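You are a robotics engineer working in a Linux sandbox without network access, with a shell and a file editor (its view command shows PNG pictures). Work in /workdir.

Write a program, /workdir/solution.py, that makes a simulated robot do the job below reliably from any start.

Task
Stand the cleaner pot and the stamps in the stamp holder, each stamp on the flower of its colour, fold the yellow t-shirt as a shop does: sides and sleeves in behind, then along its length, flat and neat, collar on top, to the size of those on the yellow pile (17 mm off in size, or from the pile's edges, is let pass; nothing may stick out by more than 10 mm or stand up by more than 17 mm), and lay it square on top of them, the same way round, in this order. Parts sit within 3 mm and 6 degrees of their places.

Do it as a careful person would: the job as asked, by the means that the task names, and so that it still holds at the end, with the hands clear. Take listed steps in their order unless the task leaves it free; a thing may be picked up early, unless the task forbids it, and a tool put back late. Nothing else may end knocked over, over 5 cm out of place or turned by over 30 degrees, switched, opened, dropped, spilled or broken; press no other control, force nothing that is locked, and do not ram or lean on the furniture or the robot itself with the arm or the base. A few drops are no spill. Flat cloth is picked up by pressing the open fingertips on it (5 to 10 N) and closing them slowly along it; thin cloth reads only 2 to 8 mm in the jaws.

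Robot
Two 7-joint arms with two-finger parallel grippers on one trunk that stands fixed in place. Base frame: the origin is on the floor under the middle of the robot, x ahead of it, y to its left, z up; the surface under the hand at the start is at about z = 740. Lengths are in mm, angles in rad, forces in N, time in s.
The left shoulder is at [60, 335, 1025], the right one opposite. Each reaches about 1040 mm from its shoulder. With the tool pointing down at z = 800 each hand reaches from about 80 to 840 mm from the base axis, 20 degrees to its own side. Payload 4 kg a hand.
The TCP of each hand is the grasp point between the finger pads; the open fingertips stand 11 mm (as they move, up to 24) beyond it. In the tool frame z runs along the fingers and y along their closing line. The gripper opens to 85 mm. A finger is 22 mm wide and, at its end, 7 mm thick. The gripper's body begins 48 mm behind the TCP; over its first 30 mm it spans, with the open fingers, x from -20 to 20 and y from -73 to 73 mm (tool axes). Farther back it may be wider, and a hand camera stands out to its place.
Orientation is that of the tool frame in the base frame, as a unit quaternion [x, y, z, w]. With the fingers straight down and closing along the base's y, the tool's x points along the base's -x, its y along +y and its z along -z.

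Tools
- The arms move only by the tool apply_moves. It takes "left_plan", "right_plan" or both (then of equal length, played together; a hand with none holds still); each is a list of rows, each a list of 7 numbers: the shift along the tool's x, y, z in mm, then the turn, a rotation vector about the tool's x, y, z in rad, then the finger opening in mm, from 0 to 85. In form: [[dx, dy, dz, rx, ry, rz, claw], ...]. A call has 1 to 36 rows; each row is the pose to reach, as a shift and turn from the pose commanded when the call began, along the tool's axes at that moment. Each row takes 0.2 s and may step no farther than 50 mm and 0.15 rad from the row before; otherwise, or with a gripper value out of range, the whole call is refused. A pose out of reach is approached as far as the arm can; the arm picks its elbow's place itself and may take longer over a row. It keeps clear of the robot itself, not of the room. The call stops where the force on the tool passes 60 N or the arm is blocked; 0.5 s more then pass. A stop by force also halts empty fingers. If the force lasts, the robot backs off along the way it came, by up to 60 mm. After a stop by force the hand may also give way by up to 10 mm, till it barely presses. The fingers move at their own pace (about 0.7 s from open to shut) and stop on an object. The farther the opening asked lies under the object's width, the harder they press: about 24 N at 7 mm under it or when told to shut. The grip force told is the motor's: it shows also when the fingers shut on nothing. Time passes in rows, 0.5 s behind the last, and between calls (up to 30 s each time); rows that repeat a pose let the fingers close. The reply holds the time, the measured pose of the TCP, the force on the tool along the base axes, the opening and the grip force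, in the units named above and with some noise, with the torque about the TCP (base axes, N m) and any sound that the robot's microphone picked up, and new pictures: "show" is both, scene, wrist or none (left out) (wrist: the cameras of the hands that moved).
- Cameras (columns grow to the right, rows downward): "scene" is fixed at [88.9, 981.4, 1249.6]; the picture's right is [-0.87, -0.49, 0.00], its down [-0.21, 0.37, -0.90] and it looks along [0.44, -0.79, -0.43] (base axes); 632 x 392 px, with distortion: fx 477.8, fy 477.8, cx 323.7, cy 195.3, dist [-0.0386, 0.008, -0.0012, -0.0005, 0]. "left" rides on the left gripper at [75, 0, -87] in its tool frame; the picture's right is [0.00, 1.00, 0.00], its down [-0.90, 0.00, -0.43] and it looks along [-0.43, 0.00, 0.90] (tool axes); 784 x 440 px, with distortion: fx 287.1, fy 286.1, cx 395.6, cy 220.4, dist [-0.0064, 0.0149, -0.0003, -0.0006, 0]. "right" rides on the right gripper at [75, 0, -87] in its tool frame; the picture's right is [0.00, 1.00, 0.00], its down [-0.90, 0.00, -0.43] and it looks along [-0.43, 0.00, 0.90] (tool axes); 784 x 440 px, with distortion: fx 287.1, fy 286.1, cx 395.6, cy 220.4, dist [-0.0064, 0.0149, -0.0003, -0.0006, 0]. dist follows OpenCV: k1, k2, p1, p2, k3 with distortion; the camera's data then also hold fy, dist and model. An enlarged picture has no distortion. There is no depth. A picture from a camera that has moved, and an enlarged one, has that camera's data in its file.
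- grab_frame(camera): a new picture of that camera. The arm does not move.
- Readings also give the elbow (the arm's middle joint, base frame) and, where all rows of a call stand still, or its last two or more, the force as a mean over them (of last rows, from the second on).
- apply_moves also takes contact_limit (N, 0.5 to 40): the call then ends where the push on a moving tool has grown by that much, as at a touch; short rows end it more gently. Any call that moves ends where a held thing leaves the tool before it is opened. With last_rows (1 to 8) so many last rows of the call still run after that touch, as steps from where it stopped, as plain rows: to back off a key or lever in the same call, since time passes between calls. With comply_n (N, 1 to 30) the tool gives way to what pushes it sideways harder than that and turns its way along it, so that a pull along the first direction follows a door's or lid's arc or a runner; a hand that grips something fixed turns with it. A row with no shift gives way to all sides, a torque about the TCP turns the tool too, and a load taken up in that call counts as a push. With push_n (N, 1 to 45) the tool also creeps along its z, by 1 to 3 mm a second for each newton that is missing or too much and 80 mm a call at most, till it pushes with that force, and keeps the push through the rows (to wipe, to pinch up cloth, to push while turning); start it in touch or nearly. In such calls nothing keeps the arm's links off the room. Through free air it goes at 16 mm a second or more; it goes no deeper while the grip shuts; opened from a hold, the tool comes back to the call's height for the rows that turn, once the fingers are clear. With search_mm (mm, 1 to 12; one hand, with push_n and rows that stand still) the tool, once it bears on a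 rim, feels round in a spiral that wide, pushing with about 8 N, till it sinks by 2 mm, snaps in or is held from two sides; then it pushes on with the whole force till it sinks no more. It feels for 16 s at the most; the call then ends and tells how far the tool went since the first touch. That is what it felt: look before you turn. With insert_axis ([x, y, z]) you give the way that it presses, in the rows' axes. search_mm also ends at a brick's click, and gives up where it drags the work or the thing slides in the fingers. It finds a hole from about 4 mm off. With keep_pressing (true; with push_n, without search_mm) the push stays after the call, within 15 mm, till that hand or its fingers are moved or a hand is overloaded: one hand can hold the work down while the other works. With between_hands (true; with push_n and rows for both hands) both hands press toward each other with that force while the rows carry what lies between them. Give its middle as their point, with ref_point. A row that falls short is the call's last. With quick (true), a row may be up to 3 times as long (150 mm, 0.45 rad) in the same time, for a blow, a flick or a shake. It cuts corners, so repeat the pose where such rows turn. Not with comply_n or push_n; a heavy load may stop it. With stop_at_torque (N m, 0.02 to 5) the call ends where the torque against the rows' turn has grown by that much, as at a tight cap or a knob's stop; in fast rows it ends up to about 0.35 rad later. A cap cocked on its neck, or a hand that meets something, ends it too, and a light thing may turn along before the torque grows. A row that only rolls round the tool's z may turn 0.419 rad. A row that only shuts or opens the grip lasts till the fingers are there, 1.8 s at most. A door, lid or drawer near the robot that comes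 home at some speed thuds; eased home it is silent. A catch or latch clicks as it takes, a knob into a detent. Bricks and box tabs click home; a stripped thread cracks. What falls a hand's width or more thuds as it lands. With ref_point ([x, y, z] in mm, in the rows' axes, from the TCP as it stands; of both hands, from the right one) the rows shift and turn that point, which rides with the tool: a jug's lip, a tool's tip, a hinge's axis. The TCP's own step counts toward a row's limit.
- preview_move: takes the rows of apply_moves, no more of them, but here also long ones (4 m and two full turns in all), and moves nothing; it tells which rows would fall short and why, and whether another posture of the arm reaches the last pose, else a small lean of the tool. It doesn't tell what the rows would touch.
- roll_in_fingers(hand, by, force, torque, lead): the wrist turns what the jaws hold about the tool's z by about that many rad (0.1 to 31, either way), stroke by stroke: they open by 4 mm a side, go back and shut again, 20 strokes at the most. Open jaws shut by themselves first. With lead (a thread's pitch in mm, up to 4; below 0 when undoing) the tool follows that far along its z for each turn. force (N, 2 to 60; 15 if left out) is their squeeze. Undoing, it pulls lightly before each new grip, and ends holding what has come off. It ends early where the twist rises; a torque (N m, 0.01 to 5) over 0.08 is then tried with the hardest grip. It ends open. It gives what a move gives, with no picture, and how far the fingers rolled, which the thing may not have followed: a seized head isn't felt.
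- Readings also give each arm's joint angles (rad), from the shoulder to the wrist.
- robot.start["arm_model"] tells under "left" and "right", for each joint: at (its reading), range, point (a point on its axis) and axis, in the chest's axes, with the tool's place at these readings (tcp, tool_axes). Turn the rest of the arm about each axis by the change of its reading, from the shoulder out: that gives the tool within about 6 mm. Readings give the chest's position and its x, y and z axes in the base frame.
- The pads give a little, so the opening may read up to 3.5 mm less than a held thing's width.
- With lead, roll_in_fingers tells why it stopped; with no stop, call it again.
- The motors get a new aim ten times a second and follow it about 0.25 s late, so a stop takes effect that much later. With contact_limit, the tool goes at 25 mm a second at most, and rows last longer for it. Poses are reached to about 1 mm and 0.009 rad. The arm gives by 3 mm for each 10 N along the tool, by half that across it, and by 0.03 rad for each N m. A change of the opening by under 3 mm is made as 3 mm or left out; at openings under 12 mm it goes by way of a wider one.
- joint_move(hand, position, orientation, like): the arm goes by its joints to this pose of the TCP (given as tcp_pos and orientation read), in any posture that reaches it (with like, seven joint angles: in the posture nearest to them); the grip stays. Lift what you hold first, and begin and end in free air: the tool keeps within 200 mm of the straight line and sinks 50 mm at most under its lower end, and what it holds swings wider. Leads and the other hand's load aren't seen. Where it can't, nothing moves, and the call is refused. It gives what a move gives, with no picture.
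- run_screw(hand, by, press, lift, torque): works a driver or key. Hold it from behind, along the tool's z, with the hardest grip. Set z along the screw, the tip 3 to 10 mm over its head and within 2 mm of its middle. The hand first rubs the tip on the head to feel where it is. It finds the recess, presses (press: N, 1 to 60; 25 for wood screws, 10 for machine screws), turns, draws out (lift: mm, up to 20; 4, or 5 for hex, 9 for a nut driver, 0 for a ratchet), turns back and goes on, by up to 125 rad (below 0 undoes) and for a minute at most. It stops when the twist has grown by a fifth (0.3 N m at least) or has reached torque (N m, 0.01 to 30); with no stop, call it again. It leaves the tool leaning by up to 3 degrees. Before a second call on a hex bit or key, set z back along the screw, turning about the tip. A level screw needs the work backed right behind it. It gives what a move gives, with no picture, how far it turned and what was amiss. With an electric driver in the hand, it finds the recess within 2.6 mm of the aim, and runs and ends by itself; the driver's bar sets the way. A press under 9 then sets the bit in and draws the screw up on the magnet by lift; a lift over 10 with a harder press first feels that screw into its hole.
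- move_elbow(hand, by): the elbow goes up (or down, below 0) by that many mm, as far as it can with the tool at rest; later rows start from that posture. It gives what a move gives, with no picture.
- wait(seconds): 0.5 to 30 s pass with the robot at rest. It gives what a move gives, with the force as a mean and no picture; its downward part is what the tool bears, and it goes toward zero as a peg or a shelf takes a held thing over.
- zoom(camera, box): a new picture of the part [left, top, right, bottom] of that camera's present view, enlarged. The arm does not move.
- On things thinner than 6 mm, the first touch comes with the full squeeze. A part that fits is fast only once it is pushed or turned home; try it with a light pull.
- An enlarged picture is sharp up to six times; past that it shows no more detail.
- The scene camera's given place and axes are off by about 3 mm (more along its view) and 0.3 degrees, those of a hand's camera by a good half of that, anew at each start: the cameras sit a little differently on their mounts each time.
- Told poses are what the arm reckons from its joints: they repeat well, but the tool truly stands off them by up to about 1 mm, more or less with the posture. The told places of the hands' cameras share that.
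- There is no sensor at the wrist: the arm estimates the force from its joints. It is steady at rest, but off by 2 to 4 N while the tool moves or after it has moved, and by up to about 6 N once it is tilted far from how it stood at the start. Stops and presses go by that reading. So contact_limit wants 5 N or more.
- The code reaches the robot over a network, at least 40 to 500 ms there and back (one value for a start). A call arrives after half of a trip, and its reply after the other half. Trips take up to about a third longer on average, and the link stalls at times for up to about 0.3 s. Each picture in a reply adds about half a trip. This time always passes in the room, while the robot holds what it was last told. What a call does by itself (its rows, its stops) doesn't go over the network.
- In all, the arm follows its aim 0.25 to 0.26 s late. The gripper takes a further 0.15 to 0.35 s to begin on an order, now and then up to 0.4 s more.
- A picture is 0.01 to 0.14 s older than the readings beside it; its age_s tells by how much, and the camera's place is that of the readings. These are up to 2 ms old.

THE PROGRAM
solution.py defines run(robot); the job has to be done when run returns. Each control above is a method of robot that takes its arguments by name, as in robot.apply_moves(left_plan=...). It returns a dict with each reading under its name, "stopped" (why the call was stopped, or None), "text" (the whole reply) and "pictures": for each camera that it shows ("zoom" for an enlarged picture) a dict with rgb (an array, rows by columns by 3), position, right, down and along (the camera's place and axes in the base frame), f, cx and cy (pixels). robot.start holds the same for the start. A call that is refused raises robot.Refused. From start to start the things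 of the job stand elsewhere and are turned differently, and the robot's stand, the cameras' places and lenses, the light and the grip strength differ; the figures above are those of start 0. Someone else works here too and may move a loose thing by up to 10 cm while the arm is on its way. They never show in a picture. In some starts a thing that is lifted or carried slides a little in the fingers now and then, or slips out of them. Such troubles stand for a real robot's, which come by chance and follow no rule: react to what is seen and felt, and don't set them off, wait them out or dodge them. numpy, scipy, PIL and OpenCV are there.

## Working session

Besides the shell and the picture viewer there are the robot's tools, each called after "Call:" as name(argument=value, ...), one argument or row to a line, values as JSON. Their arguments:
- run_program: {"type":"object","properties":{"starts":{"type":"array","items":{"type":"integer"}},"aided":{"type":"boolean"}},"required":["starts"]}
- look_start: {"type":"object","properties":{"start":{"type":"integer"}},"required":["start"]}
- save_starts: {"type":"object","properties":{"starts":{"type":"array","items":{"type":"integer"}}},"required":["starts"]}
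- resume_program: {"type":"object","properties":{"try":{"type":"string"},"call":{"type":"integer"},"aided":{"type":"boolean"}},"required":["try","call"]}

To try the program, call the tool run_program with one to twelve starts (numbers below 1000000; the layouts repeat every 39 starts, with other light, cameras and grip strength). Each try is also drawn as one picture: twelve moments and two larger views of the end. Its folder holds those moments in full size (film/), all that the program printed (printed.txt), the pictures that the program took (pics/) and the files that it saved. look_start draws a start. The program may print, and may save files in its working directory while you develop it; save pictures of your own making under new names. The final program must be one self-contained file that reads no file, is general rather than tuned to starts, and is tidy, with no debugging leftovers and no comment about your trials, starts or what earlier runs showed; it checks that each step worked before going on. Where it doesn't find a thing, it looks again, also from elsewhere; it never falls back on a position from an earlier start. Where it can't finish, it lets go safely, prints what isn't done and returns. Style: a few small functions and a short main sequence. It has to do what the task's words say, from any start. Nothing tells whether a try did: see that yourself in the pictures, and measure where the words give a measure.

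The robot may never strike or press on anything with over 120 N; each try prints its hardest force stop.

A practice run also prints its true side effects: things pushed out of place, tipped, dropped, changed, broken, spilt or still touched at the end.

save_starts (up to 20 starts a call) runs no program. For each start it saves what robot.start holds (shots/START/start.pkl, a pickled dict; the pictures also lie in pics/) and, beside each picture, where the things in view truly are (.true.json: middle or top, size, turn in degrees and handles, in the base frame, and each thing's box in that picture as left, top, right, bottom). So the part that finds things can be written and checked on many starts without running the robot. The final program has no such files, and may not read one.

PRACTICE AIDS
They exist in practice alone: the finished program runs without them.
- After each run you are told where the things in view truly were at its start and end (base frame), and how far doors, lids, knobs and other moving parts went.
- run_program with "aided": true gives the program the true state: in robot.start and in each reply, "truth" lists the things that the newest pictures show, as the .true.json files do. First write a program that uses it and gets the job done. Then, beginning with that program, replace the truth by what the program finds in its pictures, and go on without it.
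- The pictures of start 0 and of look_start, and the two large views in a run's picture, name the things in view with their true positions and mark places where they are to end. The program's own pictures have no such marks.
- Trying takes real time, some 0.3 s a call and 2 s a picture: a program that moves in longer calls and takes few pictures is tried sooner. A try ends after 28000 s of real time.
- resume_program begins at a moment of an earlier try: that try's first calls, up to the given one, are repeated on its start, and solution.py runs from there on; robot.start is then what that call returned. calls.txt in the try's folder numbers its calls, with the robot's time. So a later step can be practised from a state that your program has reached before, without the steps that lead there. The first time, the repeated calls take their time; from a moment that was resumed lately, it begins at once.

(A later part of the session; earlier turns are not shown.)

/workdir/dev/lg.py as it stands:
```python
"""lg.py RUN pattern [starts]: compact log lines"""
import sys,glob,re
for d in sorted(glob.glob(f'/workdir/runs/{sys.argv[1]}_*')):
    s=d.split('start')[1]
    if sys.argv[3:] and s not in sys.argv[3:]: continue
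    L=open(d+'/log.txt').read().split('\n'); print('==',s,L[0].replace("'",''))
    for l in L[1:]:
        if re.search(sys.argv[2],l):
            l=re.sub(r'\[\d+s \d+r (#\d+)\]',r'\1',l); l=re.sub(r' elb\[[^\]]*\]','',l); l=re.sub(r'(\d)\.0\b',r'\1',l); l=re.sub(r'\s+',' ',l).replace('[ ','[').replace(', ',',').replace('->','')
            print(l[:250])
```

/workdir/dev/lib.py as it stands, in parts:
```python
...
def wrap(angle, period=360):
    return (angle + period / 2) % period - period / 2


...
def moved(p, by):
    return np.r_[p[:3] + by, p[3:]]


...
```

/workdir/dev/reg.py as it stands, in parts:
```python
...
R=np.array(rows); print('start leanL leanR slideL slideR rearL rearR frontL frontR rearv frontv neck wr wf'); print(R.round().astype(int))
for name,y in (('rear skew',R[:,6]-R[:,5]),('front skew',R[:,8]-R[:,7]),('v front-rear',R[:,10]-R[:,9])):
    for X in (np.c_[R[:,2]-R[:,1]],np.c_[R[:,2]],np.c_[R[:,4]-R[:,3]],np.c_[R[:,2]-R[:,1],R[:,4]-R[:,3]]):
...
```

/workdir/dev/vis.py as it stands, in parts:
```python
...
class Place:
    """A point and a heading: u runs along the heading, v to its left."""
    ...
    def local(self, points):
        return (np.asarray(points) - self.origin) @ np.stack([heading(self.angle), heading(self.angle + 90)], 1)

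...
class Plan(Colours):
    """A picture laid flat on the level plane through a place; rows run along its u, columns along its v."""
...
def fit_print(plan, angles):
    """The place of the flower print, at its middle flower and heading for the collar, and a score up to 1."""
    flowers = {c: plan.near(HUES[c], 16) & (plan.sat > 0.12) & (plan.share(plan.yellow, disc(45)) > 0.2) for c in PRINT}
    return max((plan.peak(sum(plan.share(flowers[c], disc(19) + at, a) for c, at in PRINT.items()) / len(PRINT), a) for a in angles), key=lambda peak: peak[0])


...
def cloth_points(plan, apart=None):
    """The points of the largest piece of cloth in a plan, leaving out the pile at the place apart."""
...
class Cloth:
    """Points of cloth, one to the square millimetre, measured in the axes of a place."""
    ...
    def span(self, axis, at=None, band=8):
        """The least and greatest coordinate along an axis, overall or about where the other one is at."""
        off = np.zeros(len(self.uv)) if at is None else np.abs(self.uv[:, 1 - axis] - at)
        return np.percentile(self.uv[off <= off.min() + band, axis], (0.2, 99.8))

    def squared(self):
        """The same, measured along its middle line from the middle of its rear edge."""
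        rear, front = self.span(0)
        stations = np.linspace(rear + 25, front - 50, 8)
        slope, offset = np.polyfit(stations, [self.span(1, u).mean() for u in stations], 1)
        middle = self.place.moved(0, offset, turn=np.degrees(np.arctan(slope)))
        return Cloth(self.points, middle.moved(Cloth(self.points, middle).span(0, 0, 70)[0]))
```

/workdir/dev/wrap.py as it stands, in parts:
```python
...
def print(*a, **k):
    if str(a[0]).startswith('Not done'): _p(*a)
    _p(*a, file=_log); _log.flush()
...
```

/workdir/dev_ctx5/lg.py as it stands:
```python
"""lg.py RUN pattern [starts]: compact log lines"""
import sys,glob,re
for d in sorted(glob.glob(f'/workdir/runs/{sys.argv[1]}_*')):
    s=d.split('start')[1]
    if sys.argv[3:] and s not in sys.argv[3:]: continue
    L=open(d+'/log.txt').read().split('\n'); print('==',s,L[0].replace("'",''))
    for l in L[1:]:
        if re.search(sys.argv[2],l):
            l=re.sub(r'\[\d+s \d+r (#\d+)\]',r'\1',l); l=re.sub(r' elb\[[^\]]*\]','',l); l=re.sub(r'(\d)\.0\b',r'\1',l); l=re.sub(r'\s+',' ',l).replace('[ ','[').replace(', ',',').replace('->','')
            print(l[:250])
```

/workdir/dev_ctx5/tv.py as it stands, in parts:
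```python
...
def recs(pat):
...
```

View /workdir/viz/s.png

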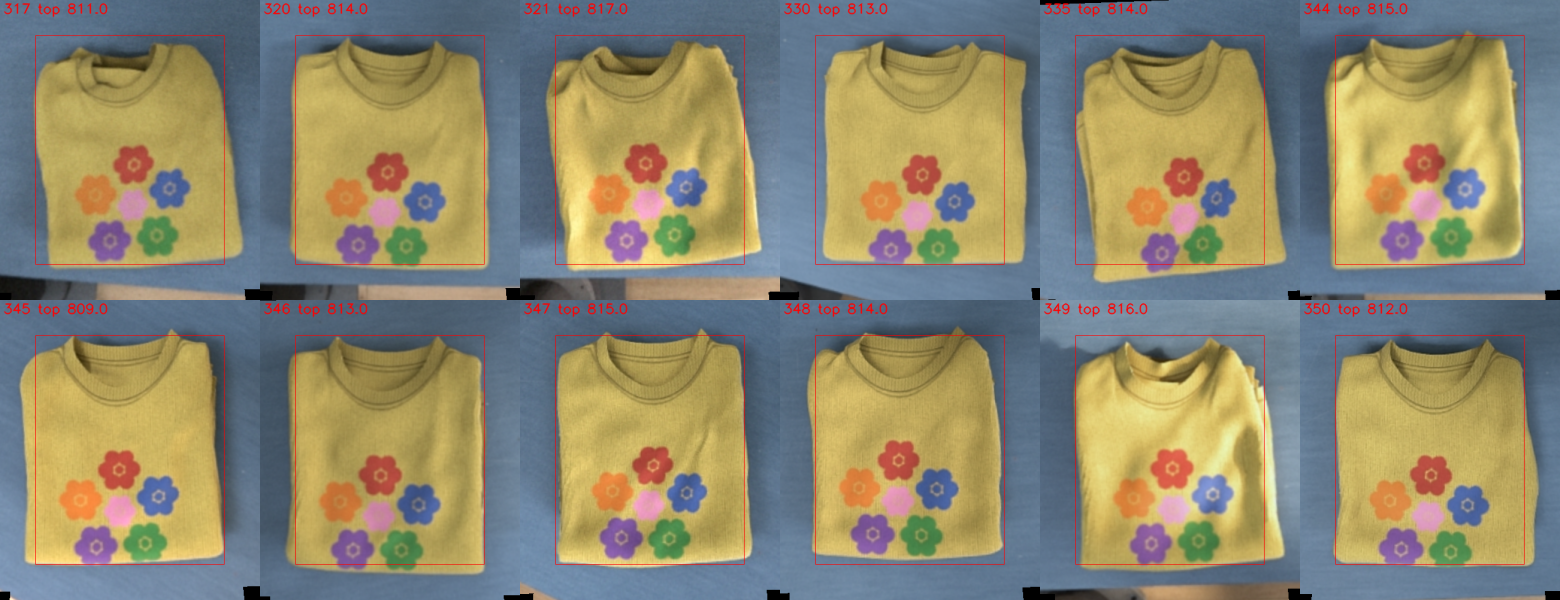

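```bash
cd /workdir && python3 dev/lg.py 024 'hang|measure .*P\(.*,(8|9)[0-9]\.|holds.*64' 317 321 349 335 320 330 | cut -c1-260; cat dev/show.py; cat dev/op4.py | head -20
```

```text
== 317 layout 5 {stereo: 1}
#174 measure  Cloth P(482.7,129.5,740,93) area 36227 u -0..230 v 15:-99..98 57:-95..96 100:-95..95 142:-94..96 185:-92..92 ends -74:5..228 0:-1..203 74:-1..208 [780]
#180 holds  True l aim[11. 18.6 273. 64. ] got[6.2 -0.7 2.7] w7.2 r aim[-10.5 27.5 273. 64. ] got[-6.7 4.1 7.1] w10.8
#181 holds  True l aim[11. 18.6 273. 64. ] got[12.8 -144. 218.4] w6.4 r aim[-10.5 27.5 273. 64. ] got[2.7 -145.3 213.3] w10.4
hang [-55.8 -58.3 -77.5 79.7 -218.8 74.5 -193.1 -111.3] hem [-104.7 21.2 -103. -48.3] neck [-71.4 3.7] 1004
== 320 layout 8 {stereo: 1}
#191 measure  Cloth P(482.8,77.5,740,91.2) area 36460 u 0..219 v 15:-97..98 55:-95..96 94:-95..95 134:-96..96 174:-95..95 ends -74:-0..211 0:51..215 74:5..209 [774]
#197 holds  True l aim[11.7 13.2 271.2 64. ] got[6.7 -0.8 2.8] w7.7 r aim[-12.5 22.7 271.2 64. ] got[-3.6 3.5 5.3] w8.3
#198 holds  True l aim[11.7 13.2 271.2 64. ] got[7.4 -150.2 228.5] w6.4 r aim[-12.5 22.7 271.2 64. ] got[0.5 -148.8 223.7] w7.2
hang [-85.9 -83.3 -79.5 70.6 -207.1 84.1 -194.6 -103.5] hem [-102. 26.4 -106.7 -48.5] neck [-73. -2.7] 1011
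== 321 layout 9 {stereo: 1}
#152 holds  True l aim[9.9 1.7 189.5 30. ] got[0.5 -0.2 3.8] w5.2 r aim[22.7 3.8 189.5 30. ] got[0.1 0.8 7.1] w4.4
#174 measure  Cloth P(489.4,112,740,92.2) area 41699 u 0..225 v 15:-96..95 57:-94..95 98:-96..96 139:-98..99 180:-97..97 ends -74:8..223 0:0..221 74:1..215 [776]
#180 holds  True l aim[11.4 16.5 272.2 64. ] got[7.1 -1.1 3.3] w6.8 r aim[-10.1 27.6 272.2 64. ] got[-3.3 3.4 8.1] w10.4
#181 holds  True l aim[11.4 16.5 272.2 64. ] got[8.5 -144. 220.8] w6 r aim[-10.1 27.6 272.2 64. ] got[1.9 -144.2 212.7] w9.6
hang [-54.6 -72.8 -77.9 84.7 -221. 75.2 -201.2 -108.2] hem [-91.8 32.9 -91.3 -56.1] neck [-65.3 0.4] 1004
== 330 layout 18 {stereo: 1}
#225 measure  Cloth P(533.1,71.7,740,93.3) area 37632 u -1..217 v 14:-99..100 53:-98..98 93:-98..96 133:-97..98 172:-96..97 ends -74:3..206 0:35..207 74:-2..211 [772]
#231 holds  True l aim[11.6 6.7 273.3 64. ] got[9.1 -0.9 1.7] w7.2 r aim[-10.9 32.4 273.3 64. ] got[-4.9 6.1 6.7] w9.5
#232 holds  True l aim[11.6 6.7 273.3 64. ] got[14.7 -144.8 226.6] w6.8 r aim[-10.9 32.4 273.3 64. ] got[4.3 -144.6 212.1] w8.8
hang [-86.5 -87.5 -104.2 82.9 -203.3 82.2 -197.9 -109.7] hem [-81.9 26.6 -91.8 -51.7] neck [-76.1 3.1] 1024
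== 335 layout 23 {stereo: 1}
#184 holds  False l aim[0. 0. 90. 36.] got[-14.9 -0.4 2.5] w2.8 r aim[8.3 28.8 254. 36. ] got[-14.4 3.9 7.3] w0.4
#204 measure  Cloth P(578.8,-68.5,740,93.4) area 37003 u 0..223 v 15:-97..94 56:-95..95 96:-96..97 137:-98..97 178:-100..98 ends -74:1..219 0:69..214 74:-0..210 [775]
#210 holds  True l aim[12. 0.7 273.4 64. ] got[9.3 -0.3 1.2] w8 r aim[-10.2 20.4 273.4 64. ] got[-5.9 6.5 5.9] w8
#211 holds  True l aim[12. 0.7 273.4 64. ] got[14.4 -137.4 220.7] w6.8 r aim[-10.2 20.4 273.4 64. ] got[3.2 -139.2 216.6] w7.2
hang [-108.5 -35. -135.5 117.3 -252.6 108.2 -225.5 -73.2] hem [-132.8 68.7 -133.2 -19.6] neck [-109.6 37.1] 1029
== 349 layout 37 {stereo: 1}
#325 measure  Cloth P(519,92.4,740,85.7) area 37360 u -0..225 v 15:-102..99 56:-97..98 98:-97..98 139:-99..99 180:-98..94 ends -74:4..213 0:72..216 74:-1..207 [782]
#331 holds  True l aim[12.9 12.1 265.7 64. ] got[9.6 -1.1 2.3] w7.1 r aim[-6.8 29.6 265.7 64. ] got[-6.5 8. 6.8] w9.7
#332 holds  True l aim[12.9 12.1 265.7 64. ] got[-2.7 -144.2 220.8] w6.4 r aim[-6.8 29.6 265.7 64. ] got[-17.5 -142.8 214.9] w8.7
hang [-63. -53.7 -93.3 79.8 -227.2 73.5 -191.9 -118.9] hem [-93.4 24.8 -92.9 -59.2] neck [-66. 5.3] 1016
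"""show.py cols w RUN_START:n,n,.. | RUN:tagsuffix[k]  [crop=l,t,r,b]"""
exec(open('/workdir/dev/tv.py').read())
items=[]; crop=None
for a in sys.argv[3:]:
    if a.startswith('crop='): crop=[int(v) for v in a[5:].split(',')]; continue
    pat,what=a.split(':'); pat=pat.replace('_','_start') if '_' in pat else pat+'_*'
    by={}
    for d,r in recs(pat): by.setdefault(d,[]).append(r)
    for d,R in by.items():
        for w in what.split(','):
            if w.isdigit(): rs=[r for r in R if r['n']==int(w)]
            else:
                tag,k=(w.split('@')+[None])[:2]; rs=[r for r in R if r['tag'].endswith(tag)]
                if k is not None: rs=rs[int(k):][:1]
            for r in rs:
                im=r['cam']['rgb']
                if crop and 'dist' in r['cam']: im=im[crop[1]:crop[3],crop[0]:crop[2]]
                items.append((f"{d.split('start')[1]} #{r['n']} {r['tag'].split('/')[-1]}",im))
w=int(sys.argv[2]); sheet(items,int(sys.argv[1]),w,crop and w*(crop[3]-crop[1])//(crop[2]-crop[0]))
"""op4.py RUN..: last pinch, widths in the hang"""
import sys,glob,re
for run in sys.argv[1:]:
  for d in sorted(glob.glob(f'/workdir/runs/{run}_*')):
    L=open(d+'/log.txt').read().split('\n'); k=[i for i,l in enumerate(L) if l.startswith('hang')]
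    if not k: continue
    h=[l for l in L[:k[0]] if ' holds ' in l][-1]; f=[l for l in L[k[0]-3:k[0]+6] if ' follow ' in l]
    s=lambda x:re.sub(r'\s+',' ',x).replace('[ ','[')
    print(d.split('start')[1],L[0].split()[1],s(re.sub(r' elb\[[^\]]*\]','',h.split('True')[-1])),'| hang',[re.findall(r' w([\d.]+)',x) for x in f])
```

```bash
cd /workdir && python3 dev/show.py 4 390 024_317:measure@-1,snap@0 024_321:measure@-1,snap@0 024_349:measure@-1,snap@0 024_335:measure@-1,snap@0 024_320:measure@-1,snap@0 024_330:measure@-1,snap@0
```

```text
(no output)
```

View /workdir/viz/s.png

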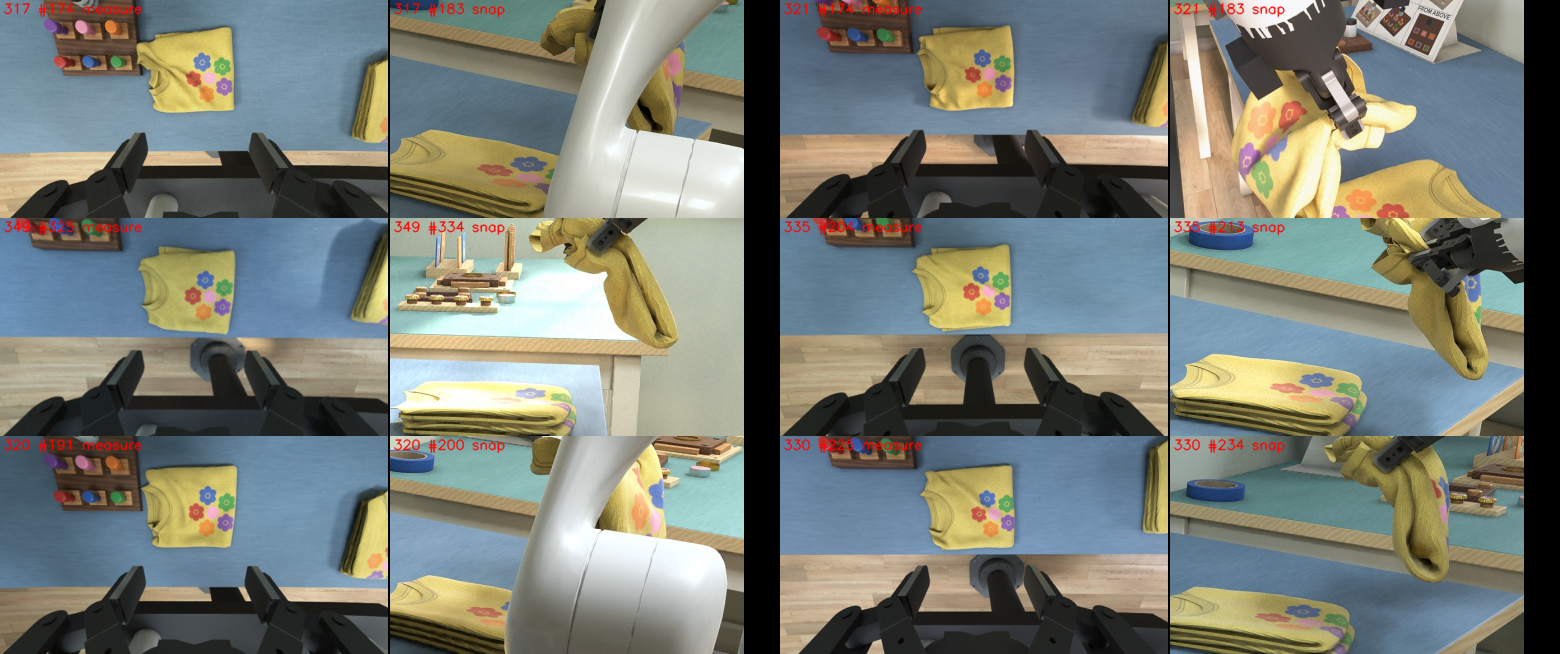

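```bash
cd /workdir && cat dev/pk.py; python3 dev/pk.py 024; python3 dev/lg.py 024 'holds.*(1[5-9][0-9]|2[0-9][0-9])\.?[0-9]? +4[0-9]\.' | cut -c1-200
```

```text
"""pk.py RUN: strip, packet and pile views per start"""
exec(open('/workdir/dev/tv.py').read())
import re
items=[]; by={}
for d,r in recs(sys.argv[1]+'_*'):
    if r['tag'].endswith('measure') and (len(sys.argv)<3 or d.split('start')[1] in sys.argv[2:]): by.setdefault(d,[]).append(r)
for d,R in by.items():
    L=open(f'/workdir/runs/{d}/log.txt').read(); ms=re.findall(r'#(\d+)\] measure  -> Cloth P\(([-\d.]+),([-\d.]+),740,([-\d.]+)\)',L)
    r=[r for r in R if r['hand']=='left']
    if not r: continue
    r=r[0]; m=[m for m in ms if int(m[0])<r['n']][-1]; strip=Place((float(m[1]),float(m[2]),740),float(m[3])); g=.6
    im=(np.clip(Plan(r['cam'],strip.moved(90,0,18,180),(150,130),g).rgb[::-1,::-1],0,1)*255).astype(np.uint8).copy(); c=np.array(im.shape[1::-1])/2
    cv2.rectangle(im,tuple((c-np.array((93,90))/g).astype(int)),tuple((c+np.array((93,110))/g).astype(int)),(255,0,0),1); items.append((d.split('start')[1],im))
sheet(items,6,260,300)
== 317 layout 5 {stereo: 1}
#169 holds  True r aim[0. 4. 179.4 40. ] got[2. 20.1 0.8] w4.4 l aim[9.9 -0.3 154.4 40. ] got[9.9 14.5 0.5] w3.6
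== 320 layout 8 {stereo: 1}
#186 holds  True r aim[-0. 4. 180.1 40. ] got[1.8 19.3 0.1] w4.5 l aim[9.8 -0.2 155.1 40. ] got[9.2 15.1 1.5] w4
== 321 layout 9 {stereo: 1}
#169 holds  True r aim[0.1 4. 179. 40. ] got[2.4 19.8 0.8] w4.4 l aim[9.9 -0.4 154. 40. ] got[10.1 13.9 1.4] w4.4
== 330 layout 18 {stereo: 1}
#220 holds  True r aim[-0.1 4. 180.9 40. ] got[1.9 19.4 0.3] w4 l aim[9.8 -0. 155.9 40. ] got[9.3 15.6 1.2] w3.5
== 335 layout 23 {stereo: 1}
#199 holds  True r aim[-0.1 4. 181. 40. ] got[1.8 19.3 0.5] w4 l aim[16.2 -2.9 156. 40. ] got[10.8 13. 2.9] w4
== 344 layout 32 {stereo: 1}
#189 holds  True r aim[-0.1 4. 181. 40. ] got[1. 20.8 1.4] w4 l aim[9.8 -0. 156. 40. ] got[9.8 13.7 2.6] w4.3
== 345 layout 33 {stereo: 1}
#186 holds  True r aim[-0.1 4. 181.1 40. ] got[1.3 20.1 0.1] w3.8 l aim[9.8 0. 156.1 40. ] got[8.7 15.3 1.3] w3.8
== 346 layout 34 {stereo: 1}
#186 holds  True r aim[-0. 4. 180.3 40. ] got[1.6 18.6 0.2] w3.6 l aim[9.8 -0.1 155.3 40. ] got[8.9 15.4 1.5] w3.9
== 347 layout 35 {stereo: 1}
#277 holds  True r aim[0. 4. 179.8 40. ] got[1.9 19.6 0.6] w5.9 l aim[9.9 -0.2 154.8 40. ] got[9.4 14.2 1.8] w4.3
== 348 layout 36 {stereo: 1}
#186 holds  True r aim[0. 4. 179.8 40. ] got[2.3 20. 0.2] w4.8 l aim[9.9 -0.2 154.8 40. ] got[10.1 15. 1.1] w4.1
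== 349 layout 37 {stereo: 1}
#320 holds  True r aim[0.2 4. 177.7 40. ] got[3.3 20.1 -0.2] w3.9 l aim[10. -0.7 152.7 40. ] got[10.3 13.9 1.5] w3.9
== 350 layout 38 {stereo: 1}
#219 holds  True r aim[0. 4. 179.9 40. ] got[2.1 19.1 -0.1] w4.4 l aim[9.9 -0.2 154.9 40. ] got[9. 16.4 2.3] w4.4
```

View /workdir/viz/s.png

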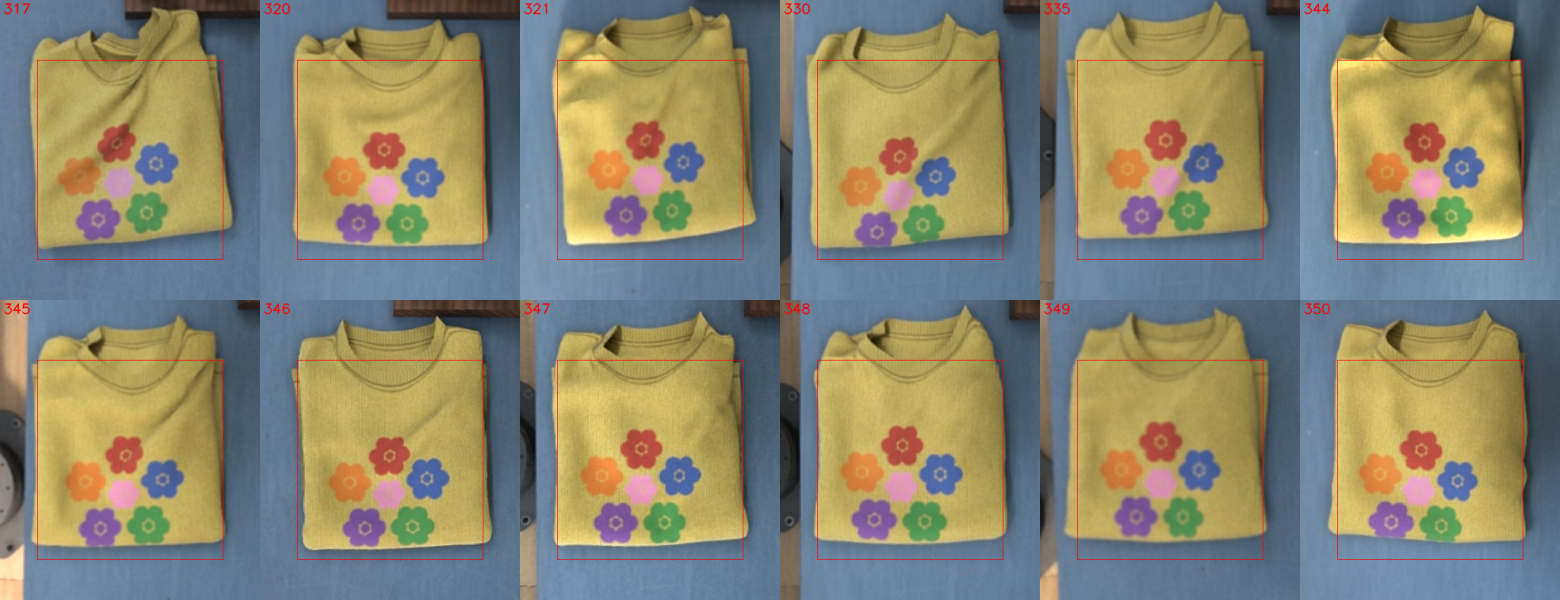

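```bash
cd /workdir && cat dev/tv.py | head -30; cat > dev/op3.py <<'E'
"""op3.py RUN..: packet shape in the strip's frame against the end poses of the length fold"""
exec(open('/workdir/dev/tv.py').read())
import re
np.set_printoptions(precision=0,suppress=True,linewidth=200)
rows=[]; f=lambda s:np.array(s.split(),float)
for run in sys.argv[1:]:
    by={}
    for d,r in recs(run+'_*'):
        if r['tag'].endswith('measure') and r['hand']=='left': by.setdefault(d,r)
    for d,r in by.items():
        L=open(f'/workdir/runs/{d}/log.txt').read(); ms=re.findall(r'#(\d+)\] measure  -> Cloth P\(([-\d.]+),([-\d.]+),740,([-\d.]+)\).* u ([-\d]+)\.\.(\d+)',L)
        m=[m for m in ms if int(m[0])<r['n']][-1]; strip=Place((float(m[1]),float(m[2]),740),float(m[3]))
        fo=[x for x in re.findall(r'#(\d+)\] follow  -> \w+ l\[([^\]]*)\] w([\d.]+) r\[([^\]]*)\]',L) if int(x[0])<r['n']][-1]; l,rr=f(fo[1]),f(fo[3])
        fr=strip.moved(200,turn=180); c=Cloth(cloth_points(Plan(r['cam'],fr.moved(110,0,15),(135,125),1)),fr)
        a=lambda v:c.span(0,v,5); b=lambda u:c.span(1,u)
        pr=fit_print(Plan(r['cam'],fr.moved(60,0,20),(80,80),1),np.arange(-10,10.1,1))[1]
        rows.append([int(d.split('start')[1]),strip()[0],strip()[1],*l[3:5],*rr[3:5],a(70)[0],a(-70)[0],a(70)[1],a(-70)[1],*b(40),*b(170),*b(208),*fr.local(pr()),wrap(pr.angle-fr.angle),c.squared().place.angle-fr.angle])
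R=np.array(rows); print('start x y Ltilt Rtilt | rearL rearR frontL frontR | v@40 v@170 v@208 | flower u v ang | sq'); print(R.round().astype(int)); np.set_printoptions(precision=1); print(R.mean(0)); print(R.std(0))
for n,y in (('rear skew',R[:,8]-R[:,7]),('front skew',R[:,10]-R[:,9]),('print',R[:,19])):
    X=np.c_[R[:,6],np.ones(len(R))]; b=np.linalg.lstsq(X,y,rcond=None)[0]; print(n,b.round(2).tolist(),(X@b-y).std().round(1))
E
python3 dev/op3.py 022 023 024
```

```text
import sys,glob,pickle,time,numpy as np,cv2,os
sys.path.insert(0,'/workdir/dev'); os.chdir('/tmp')
exec(''.join(open(f'/workdir/dev/{f}.py').read() for f in ('lib','vis','task1','task2')))
np.set_printoptions(precision=1,suppress=True,linewidth=200)
def load_rec(d):
    R=[]
    with open(d+'/rec.pkl','rb') as f:
        while True:
            try: x=pickle.load(f)
            except EOFError: return R
            R+=x if isinstance(x,list) else [x]
def recs(pat):
    for d in sorted(glob.glob('/workdir/runs/'+pat)):
        if not os.path.exists(d+'/rec.pkl'): continue
        gain={}
        for i,r in enumerate(load_rec(d)):
            c=r['cam']
            if 'gain' not in c and r['tag']!='snap':
                hand=r['hand']='right' if i==1 or r['tag'] in('pot','pot held','down','strip','final') else 'left'
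                gain.setdefault(hand,white_balance(c['rgb'])); c['gain']=exposed(c['rgb'],gain[hand]); c['claw']=85 if r['tag'] in ('survey','holder','end','down','strip','packet','final') else 45
            r['T']={t['name'].split()[0] if 'stamp holder' not in t['name'] else 'holder':t for t in (r['truth'] or [])[::-1]}
            yield d.split('/')[-1],r
def sheet(items,cols,w,h=None,name='s'):
    h=h or w*440//784; ims=[]
    for label,a in items:
        a=a[...,::-1] if a.dtype==np.uint8 else np.clip(a[...,::-1]*255,0,255).astype(np.uint8)
        s=min(w/a.shape[1],h/a.shape[0]); a=cv2.resize(np.ascontiguousarray(a),None,fx=s,fy=s,interpolation=cv2.INTER_AREA)[:h,:w]; im=np.zeros((h,w,3),np.uint8); im[:a.shape[0],:a.shape[1]]=a
        cv2.putText(im,label,(3,13),0,.45,(0,0,255),1,cv2.LINE_AA); ims.append(im)
    while len(ims)%cols: ims.append(np.zeros_like(ims[0]))
    cv2.imwrite(f'/workdir/viz/{name}.png',np.vstack([np.hstack(ims[i:i+cols]) for i in range(0,len(ims),cols)]))
start x y Ltilt Rtilt | rearL rearR frontL frontR | v@40 v@170 v@208 | flower u v ang | sq
[[ 276  476  163   14    6    0    5   20   23  222  240  -95   93  -91   92  -85   85   76    0    0    1]
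 [ 277  471  161   14    6    0    5   19   36  229  245 -109   82  -96   96  -91   86   82   -8    9    7]
 [ 279  477  162   14    6    0    5   35   26  231  245  -97   89  -93   91  -92   89   77    4    0    1]
 [ 281  474  262    9    8    4   10   16   22  227  234 -101   94  -92   97  -89   96   71    9    0    3]
 [ 282  483  290    8    6    7   14   20   26  230  239 -105   91  -94  100  -90   90   72    7    0    5]
 [ 283  476  195   12    7   -1    5   15   21  225  231  -98   91  -93  100  -83   90   69    3    4    3]
 [ 284  476  165   14    6    0    5   18   19  228  233  -99   93  -93   95  -88   92   71    6    0    2]
 [ 287  476  193   13    7    0    5   23   27  230  238 -100   93  -95   96  -94   97   76    2    0    2]
 [ 289  483  165   14    6    0    5   25   23  232  241  -95   97  -89  100  -86   95   78   11    0    2]
 [ 290  475  158   14    6    0    5   18   20  227  235  -98   97  -93   97  -90   91   72   11    0    2]
 [ 291  517  254   12    7    8   14   17   31  228  242  -95   88  -89   97  -84   88   75    0    6    3]
 [ 278  467  308    6    6    7   15   17   32  227  239 -110   79 -101   93  -96   92   70  -10    4    5]
 [ 292  513  192   15    7    2    8   23   27  224  241  -96   92  -97   90  -93   85   78   -2    0    0]
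 [ 293  528  200   14    7    4   10   11   16  220  237  -96   97  -93  100  -81   88   72   15    0    1]
 [ 294  478  157   14    6    0    5   18   25  227  232  -98   97  -93   97  -87   92   71   11    0    1]
 [ 295  474  189   12    7    0    5   15   29  223  243 -109   82  -98   93  -93   92   75   -5    8    5]
 [ 298  476  218   11    7    1    7   13   19  220  233 -102   91  -92   94  -89   90   67    6    0    3]
 [ 299  474  113   16    5    0    5   17   26  224  239  -94   92  -94   96  -88   95   75    7    0    1]
 [ 301  519  188   14    7    4    9   30   34  236  245  -93  100  -94   99  -92   99   88    5    0    0]
 [ 302  480  191   12    7    0    5   21   27  226  235  -97   95  -92   98  -88   94   77   10    0    2]
 [ 303  521  164   16    6    1    6   15   21  223  232  -96   91  -92   98  -82   94   69    9    0    2]
 [ 310  523  279   11    8   10   17   24   29  228  245 -101   96  -97   97  -95   92   81    3    5    1]
 [ 313  473  275    9    8    5   12   26   29  233  241 -100   94  -95   98  -92   95   78    9    0    2]
 [ 317  479  310    8    6    8   16   15   29  217  245 -102   93  -90   98  -85   95   76    9    9    4]
 [ 320  480  263    9    7    5   11   19   16  219  226  -98   96  -94   95  -91   94   69    6    0    1]
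 [ 321  482  292    8    7    7   14   18   30  229  245 -105   85 -100   96  -97   92   80    2    6    3]
 [ 330  528  253   12    8    8   14   14   25  227  225  -99   98  -93  102  -90  101   65    9    7    2]
 [ 335  573  106   18    6    2    7   23   30  230  245  -98   91  -94  100  -94   95   79    5    0    3]
 [ 344  465  189   12    7    0    5   18   22  224  243  -94   95  -94   99  -88   93   77    5    0    1]
 [ 345  467  198   12    7    0    5   15   18  223  230  -94   96  -93   96  -90   89   66    6    0    0]
 [ 346  474  158   14    6    0    5   11   16  223  233 -101   85  -97   94  -93   89   65    1    0    3]
 [ 347  476  111   16    5    0    5   16   21  227  229  -98   94  -91   96  -84   91   70    9    0    2]
 [ 348  474  112   16    6    0    5   20   21  228  240  -97   94  -93   93  -84   87   73    8    0    1]
 [ 349  531  272   12    8   10   17   22   23  230  241  -96  103  -98   98  -79   91   76    9    0   -2]
 [ 350  476  218   10    7    1    6   26   20  235  237  -95  100  -95   94  -94   92   69   13   -5   -1]]
[307.1 488.9 203.6  12.4   6.6   2.6   8.3  19.2  24.6 226.6 237.8 -98.9  92.7 -93.9  96.4 -89.1  91.9  73.9   5.3   1.5   2. ]
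[24.6 24.9 57.9  2.7  0.7  3.4  4.2  5.1  5.1  4.3  5.7  4.3  5.2  2.7  2.7  4.4  3.7  5.1  5.5  3.2  1.8]
rear skew [0.4, 1.96] 5.3
front skew [0.24, 9.16] 5.8
print [0.3, -1.03] 2.9
```

```bash
cd /workdir && python3 dev/st.py 024 patted | cut -c1-120
```

```text
317 patted [16.5 21.  25.5 28.5] 29.0 0.97
320 patted [13.5 19.5 25.5 30. ] 32.0 1.0
321 patted [18. 21. 27. 33.] 35.0 0.98
330 patted [13.5 21.  28.5 31.5] 31.0 0.98
335 patted [10.5 16.5 24.  28.5] 32.0 0.99
344 patted [ 4.5 16.5 25.5 30. ] 33.0 0.96
345 patted [18.  22.5 27.  30. ] 27.0 0.98
346 patted [16.5 22.5 27.  31.5] 31.0 0.96
347 patted [10.5 18.  25.5 30. ] 33.0 0.98
348 patted [10.5 18.  25.5 30. ] 32.0 0.98
349 patted [12.  21.  30.  31.5] 34.0 0.97
350 patted [12.  19.5 27.  28.5] 30.0 0.96
```

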